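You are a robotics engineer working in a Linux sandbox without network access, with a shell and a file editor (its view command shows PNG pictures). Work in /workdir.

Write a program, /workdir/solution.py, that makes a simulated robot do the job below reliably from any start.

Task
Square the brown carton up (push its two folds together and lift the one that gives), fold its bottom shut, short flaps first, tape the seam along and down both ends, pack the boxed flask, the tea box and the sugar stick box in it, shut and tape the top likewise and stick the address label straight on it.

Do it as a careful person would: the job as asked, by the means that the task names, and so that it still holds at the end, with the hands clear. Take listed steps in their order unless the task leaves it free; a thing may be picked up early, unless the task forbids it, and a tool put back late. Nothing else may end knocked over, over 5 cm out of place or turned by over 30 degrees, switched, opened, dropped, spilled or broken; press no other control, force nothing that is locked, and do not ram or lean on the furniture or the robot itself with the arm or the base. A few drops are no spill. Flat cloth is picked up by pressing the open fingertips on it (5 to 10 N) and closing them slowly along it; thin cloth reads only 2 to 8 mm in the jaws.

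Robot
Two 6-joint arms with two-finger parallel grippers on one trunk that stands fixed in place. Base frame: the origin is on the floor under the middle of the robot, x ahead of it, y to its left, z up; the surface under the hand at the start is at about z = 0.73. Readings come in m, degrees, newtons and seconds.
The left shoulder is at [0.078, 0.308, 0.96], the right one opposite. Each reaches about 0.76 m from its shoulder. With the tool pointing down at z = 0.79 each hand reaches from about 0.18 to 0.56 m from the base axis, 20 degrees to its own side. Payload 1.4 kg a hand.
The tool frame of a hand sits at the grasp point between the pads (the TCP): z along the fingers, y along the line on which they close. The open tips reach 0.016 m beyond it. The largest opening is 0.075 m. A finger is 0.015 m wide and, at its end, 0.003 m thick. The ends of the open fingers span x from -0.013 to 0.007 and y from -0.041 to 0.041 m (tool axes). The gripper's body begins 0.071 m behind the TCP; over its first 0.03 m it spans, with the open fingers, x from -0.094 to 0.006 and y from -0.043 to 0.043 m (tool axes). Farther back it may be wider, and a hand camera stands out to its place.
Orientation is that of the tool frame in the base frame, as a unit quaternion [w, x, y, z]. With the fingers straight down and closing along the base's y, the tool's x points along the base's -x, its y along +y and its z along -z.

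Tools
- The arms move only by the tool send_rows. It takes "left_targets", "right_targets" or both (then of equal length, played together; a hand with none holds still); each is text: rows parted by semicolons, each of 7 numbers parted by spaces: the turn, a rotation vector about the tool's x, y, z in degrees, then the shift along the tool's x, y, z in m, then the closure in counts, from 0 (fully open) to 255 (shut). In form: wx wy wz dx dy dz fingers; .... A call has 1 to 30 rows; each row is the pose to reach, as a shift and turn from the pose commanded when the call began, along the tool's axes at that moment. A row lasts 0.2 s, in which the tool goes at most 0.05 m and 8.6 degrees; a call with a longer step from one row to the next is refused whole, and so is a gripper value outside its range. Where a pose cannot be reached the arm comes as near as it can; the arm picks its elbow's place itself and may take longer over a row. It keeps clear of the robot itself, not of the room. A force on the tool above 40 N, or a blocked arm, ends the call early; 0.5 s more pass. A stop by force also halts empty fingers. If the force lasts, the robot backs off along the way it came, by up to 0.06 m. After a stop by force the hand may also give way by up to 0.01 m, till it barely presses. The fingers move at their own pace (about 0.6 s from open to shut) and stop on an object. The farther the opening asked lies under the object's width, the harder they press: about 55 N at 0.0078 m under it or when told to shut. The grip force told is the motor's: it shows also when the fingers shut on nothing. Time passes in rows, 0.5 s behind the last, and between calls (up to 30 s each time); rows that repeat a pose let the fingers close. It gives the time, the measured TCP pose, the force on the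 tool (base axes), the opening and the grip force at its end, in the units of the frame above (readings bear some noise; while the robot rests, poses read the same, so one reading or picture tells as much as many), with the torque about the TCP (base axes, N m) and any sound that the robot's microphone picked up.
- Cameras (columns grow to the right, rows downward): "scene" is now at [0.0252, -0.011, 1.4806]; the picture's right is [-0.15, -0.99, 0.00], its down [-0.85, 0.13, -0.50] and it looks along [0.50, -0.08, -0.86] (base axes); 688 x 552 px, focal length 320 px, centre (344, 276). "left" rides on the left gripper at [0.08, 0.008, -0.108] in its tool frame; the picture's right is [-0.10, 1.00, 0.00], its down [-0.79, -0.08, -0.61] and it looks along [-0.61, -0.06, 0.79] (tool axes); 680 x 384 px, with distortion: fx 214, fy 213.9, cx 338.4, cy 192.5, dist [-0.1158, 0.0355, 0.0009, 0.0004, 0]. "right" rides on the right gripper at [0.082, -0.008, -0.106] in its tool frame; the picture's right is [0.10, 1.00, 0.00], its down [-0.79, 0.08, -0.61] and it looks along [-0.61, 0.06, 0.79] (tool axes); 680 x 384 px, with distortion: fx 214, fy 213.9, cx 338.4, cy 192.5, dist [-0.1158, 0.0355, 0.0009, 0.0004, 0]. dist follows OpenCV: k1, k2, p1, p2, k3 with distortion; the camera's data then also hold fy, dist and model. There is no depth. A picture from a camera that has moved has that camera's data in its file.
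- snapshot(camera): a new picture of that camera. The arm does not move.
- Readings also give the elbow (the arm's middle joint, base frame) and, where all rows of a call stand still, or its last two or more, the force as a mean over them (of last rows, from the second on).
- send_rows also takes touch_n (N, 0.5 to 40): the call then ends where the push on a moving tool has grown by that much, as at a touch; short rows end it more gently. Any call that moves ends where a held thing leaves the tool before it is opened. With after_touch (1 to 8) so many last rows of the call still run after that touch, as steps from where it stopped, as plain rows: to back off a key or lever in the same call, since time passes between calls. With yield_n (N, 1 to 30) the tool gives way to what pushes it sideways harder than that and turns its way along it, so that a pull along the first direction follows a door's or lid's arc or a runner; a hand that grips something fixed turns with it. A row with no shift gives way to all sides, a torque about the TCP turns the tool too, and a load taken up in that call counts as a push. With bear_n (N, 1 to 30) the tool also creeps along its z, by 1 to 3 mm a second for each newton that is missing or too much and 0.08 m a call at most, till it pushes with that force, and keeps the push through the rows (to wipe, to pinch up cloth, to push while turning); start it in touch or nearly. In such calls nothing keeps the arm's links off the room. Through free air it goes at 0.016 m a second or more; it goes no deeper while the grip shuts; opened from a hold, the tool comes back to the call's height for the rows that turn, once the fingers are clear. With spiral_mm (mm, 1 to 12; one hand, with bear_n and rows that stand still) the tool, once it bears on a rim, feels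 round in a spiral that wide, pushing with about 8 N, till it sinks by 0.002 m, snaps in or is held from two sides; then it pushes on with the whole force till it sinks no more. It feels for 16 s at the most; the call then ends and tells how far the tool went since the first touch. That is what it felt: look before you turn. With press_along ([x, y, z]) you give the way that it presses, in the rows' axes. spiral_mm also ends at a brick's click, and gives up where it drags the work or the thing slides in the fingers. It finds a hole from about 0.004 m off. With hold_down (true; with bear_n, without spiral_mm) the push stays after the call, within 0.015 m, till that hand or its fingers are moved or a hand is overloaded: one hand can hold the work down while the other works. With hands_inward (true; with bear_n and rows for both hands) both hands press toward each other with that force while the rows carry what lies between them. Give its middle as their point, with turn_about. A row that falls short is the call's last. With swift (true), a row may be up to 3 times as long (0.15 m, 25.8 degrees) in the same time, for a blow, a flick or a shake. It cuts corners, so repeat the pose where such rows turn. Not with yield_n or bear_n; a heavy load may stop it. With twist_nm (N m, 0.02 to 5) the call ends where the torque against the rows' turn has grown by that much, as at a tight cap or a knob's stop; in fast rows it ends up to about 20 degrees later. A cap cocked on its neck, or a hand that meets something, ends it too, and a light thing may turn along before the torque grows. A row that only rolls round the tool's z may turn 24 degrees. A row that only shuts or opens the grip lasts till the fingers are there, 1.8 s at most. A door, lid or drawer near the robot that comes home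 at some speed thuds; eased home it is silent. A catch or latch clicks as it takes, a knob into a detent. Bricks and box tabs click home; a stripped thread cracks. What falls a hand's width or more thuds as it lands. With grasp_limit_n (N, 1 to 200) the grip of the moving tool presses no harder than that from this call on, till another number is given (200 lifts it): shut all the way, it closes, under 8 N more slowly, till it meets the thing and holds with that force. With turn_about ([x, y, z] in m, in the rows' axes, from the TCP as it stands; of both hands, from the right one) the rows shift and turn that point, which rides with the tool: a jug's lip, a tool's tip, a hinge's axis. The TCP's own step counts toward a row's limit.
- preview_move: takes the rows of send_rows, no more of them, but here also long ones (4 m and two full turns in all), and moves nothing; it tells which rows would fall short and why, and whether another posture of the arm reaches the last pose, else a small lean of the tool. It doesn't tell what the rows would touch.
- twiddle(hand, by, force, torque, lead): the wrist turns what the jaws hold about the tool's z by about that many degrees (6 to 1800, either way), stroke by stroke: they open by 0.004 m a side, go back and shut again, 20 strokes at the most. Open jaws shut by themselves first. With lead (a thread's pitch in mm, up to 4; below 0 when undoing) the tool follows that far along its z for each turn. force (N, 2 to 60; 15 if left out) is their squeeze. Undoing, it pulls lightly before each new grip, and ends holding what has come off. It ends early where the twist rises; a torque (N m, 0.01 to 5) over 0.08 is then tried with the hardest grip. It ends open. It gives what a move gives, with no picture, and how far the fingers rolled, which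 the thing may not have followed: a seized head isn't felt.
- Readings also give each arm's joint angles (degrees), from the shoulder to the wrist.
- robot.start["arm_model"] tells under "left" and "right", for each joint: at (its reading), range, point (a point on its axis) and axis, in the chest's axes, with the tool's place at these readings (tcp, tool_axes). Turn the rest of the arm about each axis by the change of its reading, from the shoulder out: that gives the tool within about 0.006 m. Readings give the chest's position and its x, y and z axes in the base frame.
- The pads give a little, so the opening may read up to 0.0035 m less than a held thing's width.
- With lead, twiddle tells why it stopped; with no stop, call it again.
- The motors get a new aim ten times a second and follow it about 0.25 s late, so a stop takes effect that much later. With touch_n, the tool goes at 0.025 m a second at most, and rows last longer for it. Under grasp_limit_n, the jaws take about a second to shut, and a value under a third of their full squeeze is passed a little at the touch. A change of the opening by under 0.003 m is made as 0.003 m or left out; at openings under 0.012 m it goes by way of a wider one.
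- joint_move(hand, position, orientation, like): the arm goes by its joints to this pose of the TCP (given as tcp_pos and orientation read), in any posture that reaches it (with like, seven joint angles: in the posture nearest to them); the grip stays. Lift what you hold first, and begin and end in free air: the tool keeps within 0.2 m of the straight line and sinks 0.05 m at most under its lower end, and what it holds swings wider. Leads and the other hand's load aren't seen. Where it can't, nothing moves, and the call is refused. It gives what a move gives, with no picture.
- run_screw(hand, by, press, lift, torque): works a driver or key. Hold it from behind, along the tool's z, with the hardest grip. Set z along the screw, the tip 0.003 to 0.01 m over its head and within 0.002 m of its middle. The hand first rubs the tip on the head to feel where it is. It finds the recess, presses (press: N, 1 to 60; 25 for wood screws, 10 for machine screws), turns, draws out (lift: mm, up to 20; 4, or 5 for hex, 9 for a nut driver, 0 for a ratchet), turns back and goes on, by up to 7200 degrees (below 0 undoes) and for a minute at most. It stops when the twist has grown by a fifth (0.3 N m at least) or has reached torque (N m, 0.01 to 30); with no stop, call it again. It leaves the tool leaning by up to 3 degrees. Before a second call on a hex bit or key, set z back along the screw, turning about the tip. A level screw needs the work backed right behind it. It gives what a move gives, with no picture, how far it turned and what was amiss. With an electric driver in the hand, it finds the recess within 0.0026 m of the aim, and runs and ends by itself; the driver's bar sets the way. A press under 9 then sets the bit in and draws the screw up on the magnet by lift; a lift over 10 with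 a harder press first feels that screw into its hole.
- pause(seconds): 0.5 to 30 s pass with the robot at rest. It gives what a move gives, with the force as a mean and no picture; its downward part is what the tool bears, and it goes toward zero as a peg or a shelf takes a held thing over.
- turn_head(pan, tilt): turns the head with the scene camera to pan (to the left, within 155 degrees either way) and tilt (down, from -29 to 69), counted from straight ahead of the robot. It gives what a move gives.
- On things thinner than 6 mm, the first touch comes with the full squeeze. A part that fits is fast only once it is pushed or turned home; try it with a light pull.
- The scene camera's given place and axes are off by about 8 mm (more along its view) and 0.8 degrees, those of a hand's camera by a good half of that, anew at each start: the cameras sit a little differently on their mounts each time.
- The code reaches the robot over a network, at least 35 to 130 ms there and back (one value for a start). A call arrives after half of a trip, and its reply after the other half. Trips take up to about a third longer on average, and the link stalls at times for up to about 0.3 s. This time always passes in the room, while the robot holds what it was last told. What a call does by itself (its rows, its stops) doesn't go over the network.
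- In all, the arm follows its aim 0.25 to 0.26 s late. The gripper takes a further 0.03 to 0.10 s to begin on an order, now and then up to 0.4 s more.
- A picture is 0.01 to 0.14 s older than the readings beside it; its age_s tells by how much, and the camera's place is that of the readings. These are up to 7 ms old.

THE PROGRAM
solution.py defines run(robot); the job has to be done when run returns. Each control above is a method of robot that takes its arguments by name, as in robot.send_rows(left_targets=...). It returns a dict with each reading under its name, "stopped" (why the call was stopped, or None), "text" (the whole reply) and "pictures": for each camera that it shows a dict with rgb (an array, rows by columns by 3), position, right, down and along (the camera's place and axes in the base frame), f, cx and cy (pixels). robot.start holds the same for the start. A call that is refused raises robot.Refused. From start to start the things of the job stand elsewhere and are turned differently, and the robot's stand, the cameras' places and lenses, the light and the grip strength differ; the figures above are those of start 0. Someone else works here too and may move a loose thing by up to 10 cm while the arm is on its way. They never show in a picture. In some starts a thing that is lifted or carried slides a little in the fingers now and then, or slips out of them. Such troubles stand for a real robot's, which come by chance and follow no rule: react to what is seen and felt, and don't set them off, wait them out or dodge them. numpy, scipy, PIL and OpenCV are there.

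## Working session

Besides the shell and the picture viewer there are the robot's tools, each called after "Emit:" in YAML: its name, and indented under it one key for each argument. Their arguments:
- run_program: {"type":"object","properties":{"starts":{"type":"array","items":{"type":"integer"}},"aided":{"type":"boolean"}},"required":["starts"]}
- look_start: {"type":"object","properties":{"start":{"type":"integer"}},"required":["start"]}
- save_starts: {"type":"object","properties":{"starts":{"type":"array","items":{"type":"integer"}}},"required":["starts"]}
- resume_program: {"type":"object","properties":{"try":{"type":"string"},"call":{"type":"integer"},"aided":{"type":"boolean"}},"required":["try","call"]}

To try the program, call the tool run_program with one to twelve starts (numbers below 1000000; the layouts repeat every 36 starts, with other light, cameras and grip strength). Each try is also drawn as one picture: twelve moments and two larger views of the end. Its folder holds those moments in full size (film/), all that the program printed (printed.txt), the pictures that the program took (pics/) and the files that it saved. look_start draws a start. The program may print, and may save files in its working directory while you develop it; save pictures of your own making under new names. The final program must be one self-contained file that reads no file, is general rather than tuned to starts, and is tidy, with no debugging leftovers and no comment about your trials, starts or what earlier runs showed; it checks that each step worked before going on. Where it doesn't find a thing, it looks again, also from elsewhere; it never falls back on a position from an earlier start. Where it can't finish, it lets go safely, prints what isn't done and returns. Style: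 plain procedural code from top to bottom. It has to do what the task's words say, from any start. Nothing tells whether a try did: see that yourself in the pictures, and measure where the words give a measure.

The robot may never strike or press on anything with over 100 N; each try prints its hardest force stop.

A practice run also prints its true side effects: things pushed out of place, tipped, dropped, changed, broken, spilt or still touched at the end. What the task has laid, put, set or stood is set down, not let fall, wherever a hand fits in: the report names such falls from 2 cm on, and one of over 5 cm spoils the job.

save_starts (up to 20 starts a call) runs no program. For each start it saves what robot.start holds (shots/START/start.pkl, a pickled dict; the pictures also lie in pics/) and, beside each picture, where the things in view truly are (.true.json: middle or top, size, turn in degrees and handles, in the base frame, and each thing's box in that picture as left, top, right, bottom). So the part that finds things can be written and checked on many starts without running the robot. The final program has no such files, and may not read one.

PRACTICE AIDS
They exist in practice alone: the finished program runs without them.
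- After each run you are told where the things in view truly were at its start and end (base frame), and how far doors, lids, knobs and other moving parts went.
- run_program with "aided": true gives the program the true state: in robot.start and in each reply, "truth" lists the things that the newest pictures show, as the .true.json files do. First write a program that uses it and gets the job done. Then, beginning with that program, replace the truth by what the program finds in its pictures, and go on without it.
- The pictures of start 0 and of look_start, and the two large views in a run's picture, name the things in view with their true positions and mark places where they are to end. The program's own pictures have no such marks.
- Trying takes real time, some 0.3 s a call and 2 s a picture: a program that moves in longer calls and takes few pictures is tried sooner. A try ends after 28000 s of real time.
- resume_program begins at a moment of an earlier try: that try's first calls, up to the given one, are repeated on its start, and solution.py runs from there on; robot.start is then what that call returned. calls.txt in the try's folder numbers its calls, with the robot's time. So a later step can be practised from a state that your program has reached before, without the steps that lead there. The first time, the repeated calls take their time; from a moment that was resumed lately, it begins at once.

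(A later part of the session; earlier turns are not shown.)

View /workdir/v/out.png

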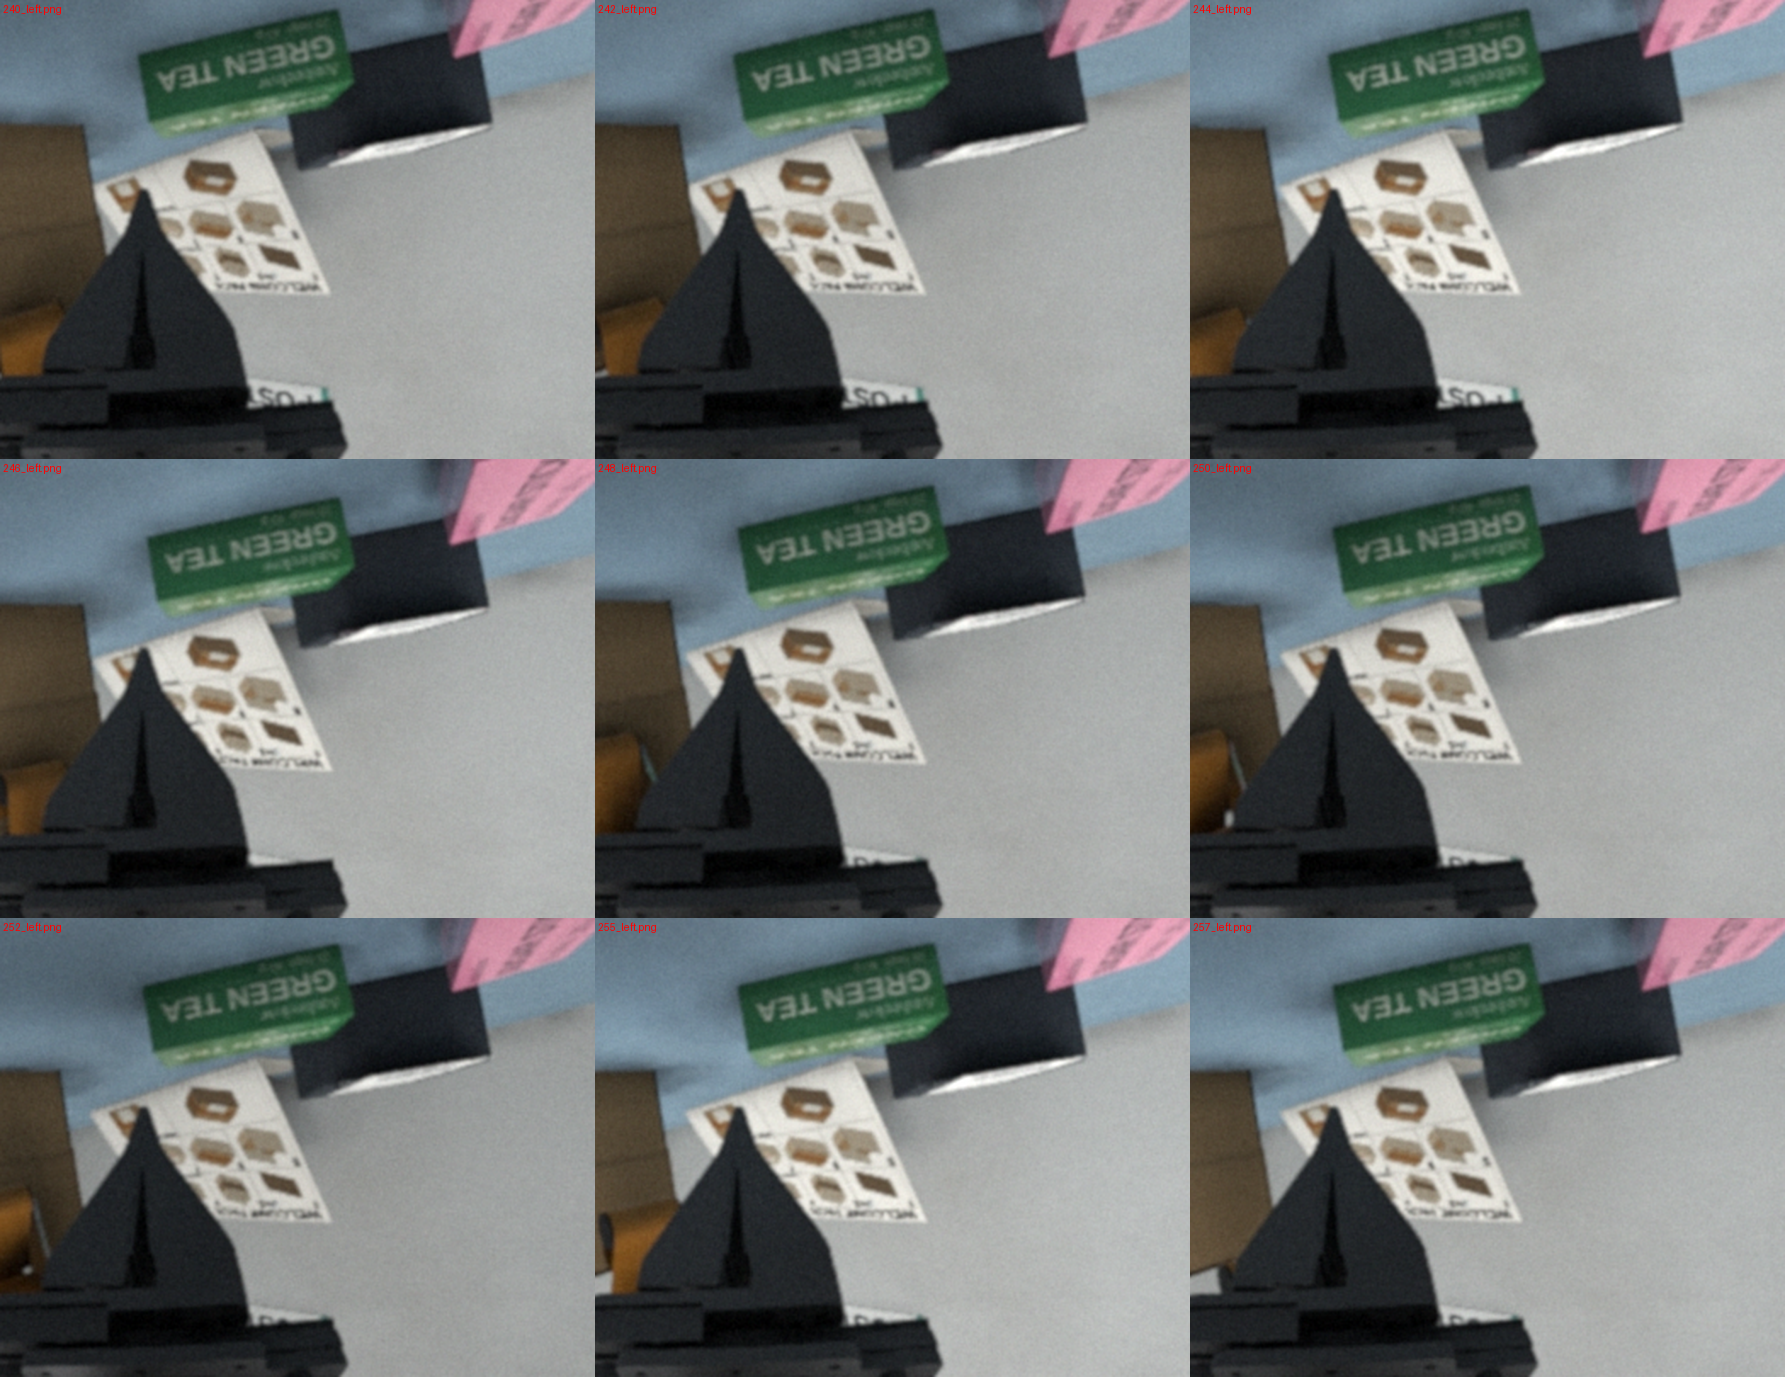

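```bash
cd /workdir; ls dev runs | head -150
```

```text
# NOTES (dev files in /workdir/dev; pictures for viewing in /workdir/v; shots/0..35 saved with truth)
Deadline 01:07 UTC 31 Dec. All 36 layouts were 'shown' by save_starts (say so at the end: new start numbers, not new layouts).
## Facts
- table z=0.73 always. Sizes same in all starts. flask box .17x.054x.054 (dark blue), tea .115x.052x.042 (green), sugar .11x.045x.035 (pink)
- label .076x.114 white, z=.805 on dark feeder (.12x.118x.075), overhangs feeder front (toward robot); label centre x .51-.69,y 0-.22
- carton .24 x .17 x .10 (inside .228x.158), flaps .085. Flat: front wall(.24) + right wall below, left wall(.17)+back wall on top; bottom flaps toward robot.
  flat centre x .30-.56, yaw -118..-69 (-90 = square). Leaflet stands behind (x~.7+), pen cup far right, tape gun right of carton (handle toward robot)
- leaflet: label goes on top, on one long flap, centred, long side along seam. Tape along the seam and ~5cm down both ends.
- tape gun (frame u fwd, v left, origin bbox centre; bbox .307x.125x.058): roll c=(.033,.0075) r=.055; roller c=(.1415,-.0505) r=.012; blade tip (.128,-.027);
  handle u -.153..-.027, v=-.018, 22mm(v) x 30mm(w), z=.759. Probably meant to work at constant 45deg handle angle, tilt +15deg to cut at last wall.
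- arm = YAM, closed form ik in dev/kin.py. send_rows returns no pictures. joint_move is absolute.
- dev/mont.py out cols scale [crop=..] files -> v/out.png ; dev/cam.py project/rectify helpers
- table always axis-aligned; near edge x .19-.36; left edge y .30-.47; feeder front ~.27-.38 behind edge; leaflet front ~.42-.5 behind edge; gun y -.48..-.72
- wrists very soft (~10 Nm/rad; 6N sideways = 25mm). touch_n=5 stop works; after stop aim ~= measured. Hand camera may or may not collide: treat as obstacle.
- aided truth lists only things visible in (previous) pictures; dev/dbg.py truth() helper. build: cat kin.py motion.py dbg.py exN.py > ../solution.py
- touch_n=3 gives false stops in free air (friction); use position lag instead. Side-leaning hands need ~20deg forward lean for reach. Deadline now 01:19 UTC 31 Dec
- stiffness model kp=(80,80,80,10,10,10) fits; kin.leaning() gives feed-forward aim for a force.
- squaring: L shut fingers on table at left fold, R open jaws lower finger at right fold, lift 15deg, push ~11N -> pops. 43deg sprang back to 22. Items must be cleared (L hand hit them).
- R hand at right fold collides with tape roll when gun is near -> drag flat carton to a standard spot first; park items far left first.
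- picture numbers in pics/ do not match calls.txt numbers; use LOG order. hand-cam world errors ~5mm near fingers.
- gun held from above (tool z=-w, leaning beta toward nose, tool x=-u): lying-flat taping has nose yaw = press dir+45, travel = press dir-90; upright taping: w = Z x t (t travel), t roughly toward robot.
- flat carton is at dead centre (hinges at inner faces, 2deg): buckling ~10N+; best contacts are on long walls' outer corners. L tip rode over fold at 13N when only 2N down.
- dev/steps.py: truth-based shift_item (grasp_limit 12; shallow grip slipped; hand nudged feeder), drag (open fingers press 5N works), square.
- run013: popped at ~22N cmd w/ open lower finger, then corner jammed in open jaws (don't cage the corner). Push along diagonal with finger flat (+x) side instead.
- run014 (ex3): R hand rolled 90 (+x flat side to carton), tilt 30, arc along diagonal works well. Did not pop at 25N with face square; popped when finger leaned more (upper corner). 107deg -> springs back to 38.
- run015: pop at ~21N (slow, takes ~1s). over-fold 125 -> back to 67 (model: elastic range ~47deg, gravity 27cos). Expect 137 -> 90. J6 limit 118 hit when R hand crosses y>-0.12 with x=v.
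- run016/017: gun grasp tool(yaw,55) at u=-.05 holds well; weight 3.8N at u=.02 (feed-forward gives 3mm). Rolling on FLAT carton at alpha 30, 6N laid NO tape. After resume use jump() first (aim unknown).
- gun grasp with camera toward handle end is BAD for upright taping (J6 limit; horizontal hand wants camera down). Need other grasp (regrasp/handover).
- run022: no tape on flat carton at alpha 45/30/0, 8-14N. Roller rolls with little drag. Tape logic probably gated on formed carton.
pitch range by z (rows) and radial distance of TCP from J1 (cols)
           0.20      0.25      0.30      0.35      0.40      0.45      0.50      0.55      0.60      0.65      0.70
0.75    60..150   46..140   34..130   30..120   24..110   18.. 98   12.. 86    6.. 74    0.. 62  -10.. 50  -22.. 36
0.80    54..146   44..136   30..126   22..116   18..108   14.. 98   10.. 86    4.. 74   -2.. 62  -12.. 50  -30.. 36
0.85    44..138   38..128   28..120   16..112   12..102    8.. 94    4.. 82    0.. 70   -6.. 60  -14.. 48  -36.. 34
0.90    30..128   28..120   20..112    8..104    6.. 98    2.. 88    0.. 78   -6.. 68  -10.. 56  -18.. 44  -30.. 32
0.95    22..112   16..108   12..102    0.. 96   -2.. 90   -4.. 84   -6.. 74  -10.. 62  -14.. 52  -22.. 40  -32.. 28
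1.00    14.. 96    4.. 96    2.. 92  -10.. 88  -10.. 82  -10.. 76  -12.. 68  -16.. 56  -20.. 46  -26.. 36  -38.. 24
1.05     8.. 82   -8.. 82  -10.. 82  -18.. 78  -16.. 74  -18.. 68  -18.. 60  -22.. 50  -26.. 40  -32.. 30  -44.. 18
1.10    -2.. 68  -20.. 70  -22.. 70  -26.. 68  -24.. 66  -24.. 60  -26.. 52  -28.. 42  -32.. 34  -38.. 24  -56.. 12
1.15   -14.. 56  -32.. 60  -36.. 60  -34.. 58  -32.. 56  -30.. 50  -32.. 42  -34.. 34  -38.. 26  -44.. 16  -56..  4
dev:
base.py
build.sh
build2.sh
cam.py
dbg.py
dbg2.py
ex1.py
ex10.py
ex11.py
ex12.py
ex13.py
ex14.py
ex15.py
ex16.py
ex17.py
ex18.py
ex19.py
ex2.py
ex20.py
ex21.py
ex22.py
ex23.py
ex24.py
ex3.py
ex4.py
ex5.py
ex6.py
ex7.py
ex8.py
ex9.py
flaps.py
gun.py
gun2.py
hold.py
kin.py
lookat.py
mock.py
mont.py
motion.py
motion2.py
steps.py
steps2.py
steps3.py
steps4.py
steps5.py
steps6.py
t.py

runs:
003_start25
004_start25
005_start25
006_start25
007_start29
008_start29
009_start29
010_start29
011_start22
012_start22
013_start22
014_start22
015_start22
016_start22
017_start22
018_start22
019_start22
020_start22
021_start22
022_start22
023_start22
024_start22
025_start22
026_start22
027_start22
028_start22
029_start22
030_start22
031_start22
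032_start22
033_start22
034_start22
035_start22
036_start22
037_start22
038_start22
039_start22
040_start22
041_start22
042_start22
043_start22
044_start22
045_start22
046_start22
047_start22
048_start22
049_start22
050_start22
051_start22
052_start22
053_start22
054_start22
055_start22
056_start22
057_start22
058_start22
```

```bash
cd /workdir/dev; for f in kin.py motion2.py dbg2.py base.py; do echo "#### $f"; cat $f; done
```

```text
#### kin.py
import numpy as np
from scipy.spatial.transform import Rotation as Rot
np.set_printoptions(precision=4, suppress=True, linewidth=160)

SIDE = {"left": 1.0, "right": -1.0}
LIMITS = np.array([[-148, 173], [-88, 118], [2, 175], [-88, 88], [2, 178], [-118, 118]], float)
X, Y, Z = np.eye(3)


def unit(v):
    v = np.asarray(v, float)
    return v / np.linalg.norm(v)


def turn(axis, degrees):
    return Rot.from_rotvec(unit(axis) * np.radians(degrees)).as_matrix()


def frame(z, x=None, y=None):
    z = unit(z)
    if x is None:
        x = np.cross(y, z)
    x = unit(x - z * (np.asarray(x) @ z))
    return np.column_stack([x, np.cross(z, x), z])


def quat_matrix(q):
    return Rot.from_quat([q[1], q[2], q[3], q[0]]).as_matrix()


def matrix_quat(m):
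    x, y, z, w = Rot.from_matrix(m).as_quat()
    return [float(w), float(x), float(y), float(z)]


def fk(hand, q):
    """points: shoulder, elbow, wrist pitch, wrist centre, tcp; and the tool axes"""
    s = -SIDE[hand]
    r1 = turn(Z, s * q[0])
    p1 = np.array([0.06, 0.3 * SIDE[hand], 0.96]) + r1 @ [0.02, 0, 0]
    r2 = r1 @ turn(Y, q[1])
    p2 = p1 + r2 @ [0, 0, 0.264]
    r3 = r2 @ turn(Y, q[2] - 90)
    p3 = p2 + r3 @ [0.245, 0, 0.06]
    r4 = r3 @ turn(Y, q[3] - 90)
    p4 = p3 + r4 @ [0, 0, -0.074]
    r6 = r4 @ turn(X, -s * (q[4] - 90)) @ turn(Z, -s * q[5])
    return [p1, p2, p3, p4, p4 + r6 @ [-0.044, 0, -0.1663]], r6 @ np.diag([-1.0, 1, -1])


def ik(hand, p, R):
    """joint angles (elbow up) and margin to the limits in degrees; negative when out of reach"""
    s = -SIDE[hand]
    w = p - R @ [0.044, 0, 0.1663] - np.array([0.06, 0.3 * SIDE[hand], 0.96])
    yaw = np.degrees(np.arctan2(w[1], w[0]))
    r1 = turn(Z, yaw)
    local = r1.T @ R @ np.diag([-1.0, 1, -1])
    z = -local[:, 2]
    pitch = np.arctan2(-z[2], z[0])
    if pitch < -np.pi / 2:
        pitch += 2 * np.pi
    side = np.degrees(np.arcsin(np.clip(z[1], -1, 1)))
    a = np.hypot(w[0], w[1]) - 0.02 - 0.074 * np.cos(pitch)
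    b = w[2] + 0.074 * np.sin(pitch)
    d, l1, l2 = np.hypot(a, b), 0.264, np.hypot(0.245, 0.06)
    c = np.clip((l1 * l1 + d * d - l2 * l2) / (2 * l1 * d), -1, 1)
    e = np.clip((d * d - l1 * l1 - l2 * l2) / (2 * l1 * l2), -1, 1)
    q2 = 90 - np.degrees(np.arctan2(b, a) + np.arccos(c))
    q3 = np.degrees(np.arccos(e) + np.arctan2(0.06, 0.245))
    q4 = np.degrees(pitch) - q2 - q3 + 90
    rest = (turn(Y, np.degrees(pitch) - 90) @ turn(X, side)).T @ local
    q = np.array([s * yaw, q2, q3, q4, 90 - s * side, -s * np.degrees(np.arctan2(rest[1, 0], rest[0, 0]))])
    margin = min((q - LIMITS[:, 0]).min(), (LIMITS[:, 1] - q).min(), (l1 + l2 - d) * 1000)
    return q, margin


STIFFNESS = np.array([80.0, 80, 80, 10, 10, 10])


def jacobian(hand, q):
    (p1, p2, p3, p4, tcp), R = fk(hand, q)
    s = -SIDE[hand]
    across = turn(Z, s * q[0]) @ Y
    ahead = turn(Z, s * q[0]) @ turn(Y, q[1] + q[2] + q[3] - 180) @ X
    joints = [(np.array([0.06, 0.3 * SIDE[hand], 0.96]), s * Z), (p1, across), (p2, across), (p3, across),
              (p4, -s * ahead), (p4, s * R[:, 2])]
    return np.array([np.r_[np.cross(a, tcp - p), a] for p, a in joints]).T


def leaning(hand, p, R, push, at=None, load=None, twist=0.0):
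    """The pose to command so that the soft arm stands at (p, R) while it exerts `push` at the point `at`
    and carries `load` = (weight, point)."""
    q = ik(hand, p, R)[0]
    wrench = np.r_[push, twist + (np.cross(at - p, push) if at is not None else np.zeros(3))]
    if load:
        wrench = wrench + np.r_[load[0] * Z, np.cross(load[1] - p, load[0] * Z)]
    points, axes = fk(hand, q + np.degrees(jacobian(hand, q).T @ wrench / STIFFNESS))
    return points[-1], axes


def sagged(hand, p, R, wrench, trim):
    """The pose to command so that the soft arm stands at (p, R) while it exerts `wrench` at the TCP."""
    if not wrench.any() and not trim.any():
        return p, R
    q = ik(hand, p, R)[0]
    points, axes = fk(hand, q + trim + np.degrees(jacobian(hand, q).T @ wrench / STIFFNESS))
    return points[-1], axes
#### motion2.py

STATE = {}
LOG = []
HANDS = ("left", "right")
TRIM = np.array([4.0, 4, 4, 10, 10, 6])


class Trouble(Exception):
    pass


def tool(yaw, pitch, roll=0.0):
    return turn(Z, yaw) @ turn(Y, pitch - 90) @ np.diag([-1.0, 1, -1]) @ turn(Z, roll)


def begin(robot):
    STATE.update(robot=robot, last=robot.start, aim={}, way={}, trim={})
    for hand in HANDS:
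        STATE["aim"][hand] = pose(hand)
        STATE["way"][hand] = way(*pose(hand), opening(hand) if opening(hand) > 0.004 else 0)
        STATE["trim"][hand] = np.zeros(6)


def way(p, R, width=None, push=(0, 0, 0), at=None, twist=(0, 0, 0)):
    """A pose of the TCP, the opening, and what the hand exerts there: `push` at the point `at`, and `twist`."""
    p, push = np.array(p, float), np.array(push, float)
    return p, R, width, np.r_[push, twist + np.cross(np.zeros(3) if at is None else at - p, push)]


def pose(hand):
    last = STATE["last"]
    return np.array(last[hand + "_tcp_pos"]), quat_matrix(last[hand + "_orientation"])


def force(hand):
    return np.array(STATE["last"][hand + "_wrist_force"])


def opening(hand):
    return STATE["last"][hand + "_opening"]


def counts(width):
    return int(round(np.clip(255 * (1 - width / 0.075), 0, 255)))


def rotvec(m):
    return np.degrees(Rot.from_matrix(m).as_rotvec())


def jump(hand, p, R, *rest):
    STATE["last"] = STATE["robot"].joint_move(hand=hand, position=[float(v) for v in p], orientation=matrix_quat(R))
    STATE["aim"][hand] = (np.array(p, float), R)
    STATE["way"][hand] = way(p, R, STATE["way"][hand][2])
    STATE["trim"][hand] = np.zeros(6)


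def trim(hand, gain=1.0):
    """Aim further by what the joints lag behind the wanted pose."""
    lag = ik(hand, *STATE["way"][hand][:2])[0] - ik(hand, *pose(hand))[0]
    STATE["trim"][hand] = np.clip(STATE["trim"][hand] + gain * lag, -TRIM, TRIM)


def untrim(*hands):
    for hand in hands:
        STATE["trim"][hand] = np.zeros(6)


def follow(paths, speed=0.2, spin=40.0, **options):
    """paths: for each hand a list of ways; the lists are played together."""
    rows = {hand: [] for hand in paths}
    now = {hand: STATE["way"][hand] for hand in paths}
    aim = {hand: STATE["aim"][hand] for hand in paths}
    for k in range(max(len(path) for path in paths.values())):
        goal, n = {}, 1
        for hand, path in paths.items():
            p, R, width, wrench = path[min(k, len(path) - 1)]
            goal[hand] = (p, R, now[hand][2] if width is None else width, wrench)
            end = sagged(hand, p, R, wrench, STATE["trim"][hand])
            far = np.linalg.norm(end[0] - aim[hand][0]) / (0.2 * speed)
            wide = np.linalg.norm(rotvec(aim[hand][1].T @ end[1])) / (0.2 * spin)
            n = max(n, int(np.ceil(max(far, wide) - 1e-6)))
        for hand in paths:
            (p0, R0), (p, R, width, wrench) = aim[hand], goal[hand]
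            p1, R1 = aim[hand] = sagged(hand, p, R, wrench, STATE["trim"][hand])
            w = Rot.from_matrix(R0.T @ R1).as_rotvec()
            for i in range(1, n + 1):
                rows[hand].append((p0 + (p1 - p0) * i / n, R0 @ Rot.from_rotvec(w * i / n).as_matrix(), counts(width)))
        now = goal
    total = len(rows[next(iter(rows))])
    for hand in rows:
        worst = min((ik(hand, p, R)[1], i) for i, (p, R, _) in enumerate(rows[hand]))
        if worst[0] < 0:
            print("REACH", hand, worst, total, rows[hand][worst[1]][0], ik(hand, *rows[hand][worst[1]][:2])[0])
    size = int(np.ceil(total / np.ceil(total / 30)))
    for first in range(0, total, size):
        texts = {}
        for hand in rows:
            p0, R0 = STATE["aim"][hand]
            texts[hand + "_targets"] = "; ".join(
                "%.3f %.3f %.3f %.5f %.5f %.5f %d" % (*rotvec(R0.T @ R), *(R0.T @ (p - p0)), grip)
                for p, R, grip in rows[hand][first:first + size])
        reply = STATE["last"] = STATE["robot"].send_rows(**texts, **options)
        for hand in rows:
            STATE["aim"][hand] = pose(hand) if reply["stopped"] else rows[hand][first:first + size][-1][:2]
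            STATE["way"][hand] = way(*pose(hand), now[hand][2]) if reply["stopped"] else now[hand]
        LOG.append(({k: v for k, v in reply.items() if k not in ("pictures", "truth", "text")}, dict(STATE["aim"])))
        if reply["stopped"]:
            print("STOP", reply["stopped"])
            return reply["stopped"]
    return None


def move(hand, *path, **options):
    return follow({hand: list(path)}, **options)


def set_grip(hand, width, **options):
    p, R, _, wrench = STATE["way"][hand]
    return move(hand, (p, R, width, wrench), **options)
#### dbg2.py
MOCK = globals().get("MOCK", False)

def rep(tag, hands=HANDS):
    s = "%s t=%.1f" % (tag, STATE["last"]["time_s"])
    for h in hands:
        p, R = pose(h); pa, Ra = STATE["way"][h][:2]
        s += " | %s p=%s e=%s r=%s F=%s o=%.4f" % (h[0], p.round(3).tolist(), ((p - pa) * 1000).round().astype(int).tolist(), rotvec(R @ Ra.T).round(1).tolist(), force(h).round().astype(int).tolist(), opening(h))
    print(s.replace(", ", ","), STATE["last"].get("heard", ""))


TRUTH = {}
SHOTS = []


def truth(camera="scene", show=True):
    r = STATE["robot"].snapshot(camera=camera)
    seen = {t["name"].replace("brown carton ", ""): t for t in r.get("truth", [])}
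    TRUTH.update(seen)
    SHOTS.append((camera, {k: v for k, v in STATE["last"].items() if k not in ("pictures", "truth", "text")}, seen))
    if show:
        s = "  ".join("%s=%d" % ("".join(w[0] for w in n.split()[:2]) if "back" not in n else "k" + n.split()[1][0], t["now"]) for n, t in sorted(seen.items()) if "now" in t)
        c = seen.get("brown carton")
        s = " ".join(w for w in s.split() if not w.endswith("=0") and w[:2] not in ("kw", "rw")) if "lw" in s else s
        print("   T:", s, (c["centre"], c["yaw"], c["tilt"]) if c else "")
    return r["pictures"][camera]


def run(robot):
    begin(robot)
    for t in robot.start.get("truth", []):
        TRUTH[t["name"].replace("brown carton ", "")] = t
    try:
        main(robot)
    finally:
        dump()


def park():
    for hand in HANDS:
        s = SIDE[hand]
        jump(hand, [0.2, 0.58 * s, 1.02], tool(60 * s, 75))


def dump():
    import pickle
    pickle.dump((LOG, SHOTS), open("log.pkl", "wb"))


def offset(hand):
    """joint lag: commanded minus measured"""
    return ik(hand, *STATE["aim"][hand])[0] - ik(hand, *pose(hand))[0]


def with_lag(hand, p, R, lag):
    points, axes = fk(hand, ik(hand, p, R)[0] + lag)
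    return points[-1], axes

#### base.py


def heading(degrees):
    return np.array([np.cos(np.radians(degrees)), np.sin(np.radians(degrees)), 0.0])


def cos(degrees):
    return np.cos(np.radians(degrees))


def sin(degrees):
    return np.sin(np.radians(degrees))


def box_frame():
    """standing carton from the truth: middle, yaw of the long walls' normal"""
    truth(show=False); truth(show=False)
    c = TRUTH["brown carton"]
    return np.array(c["centre"]) + 0.087 * heading(c["yaw"] + 90), c["yaw"] + 90


def at_box(hand, box, s, n, h, toe, lean, spin=0, width=0.0, finger=0, push=(0, 0, 0), x=0.003, twist=0.0):
    """fingertip at s toward the hand's own end, n toward the far wall, h over the rim; finger: +1 or -1 on the tool's y"""
    c, yaw, rim = box
    side = SIDE[hand]
    axes = np.column_stack([side * heading(yaw + 90), heading(yaw), Z])
    R = turn(heading(yaw + 90), -lean) @ turn(heading(yaw), -side * toe) @ tool(yaw + spin, 90)
    tip = np.array([*c[:2], rim]) + axes @ [s, n, h]
    spot = np.array([x, finger * (width / 2 + 0.002), 0.016])
    return way(tip - R @ spot, R, width, axes @ push, tip, -twist * heading(yaw + 90))
```

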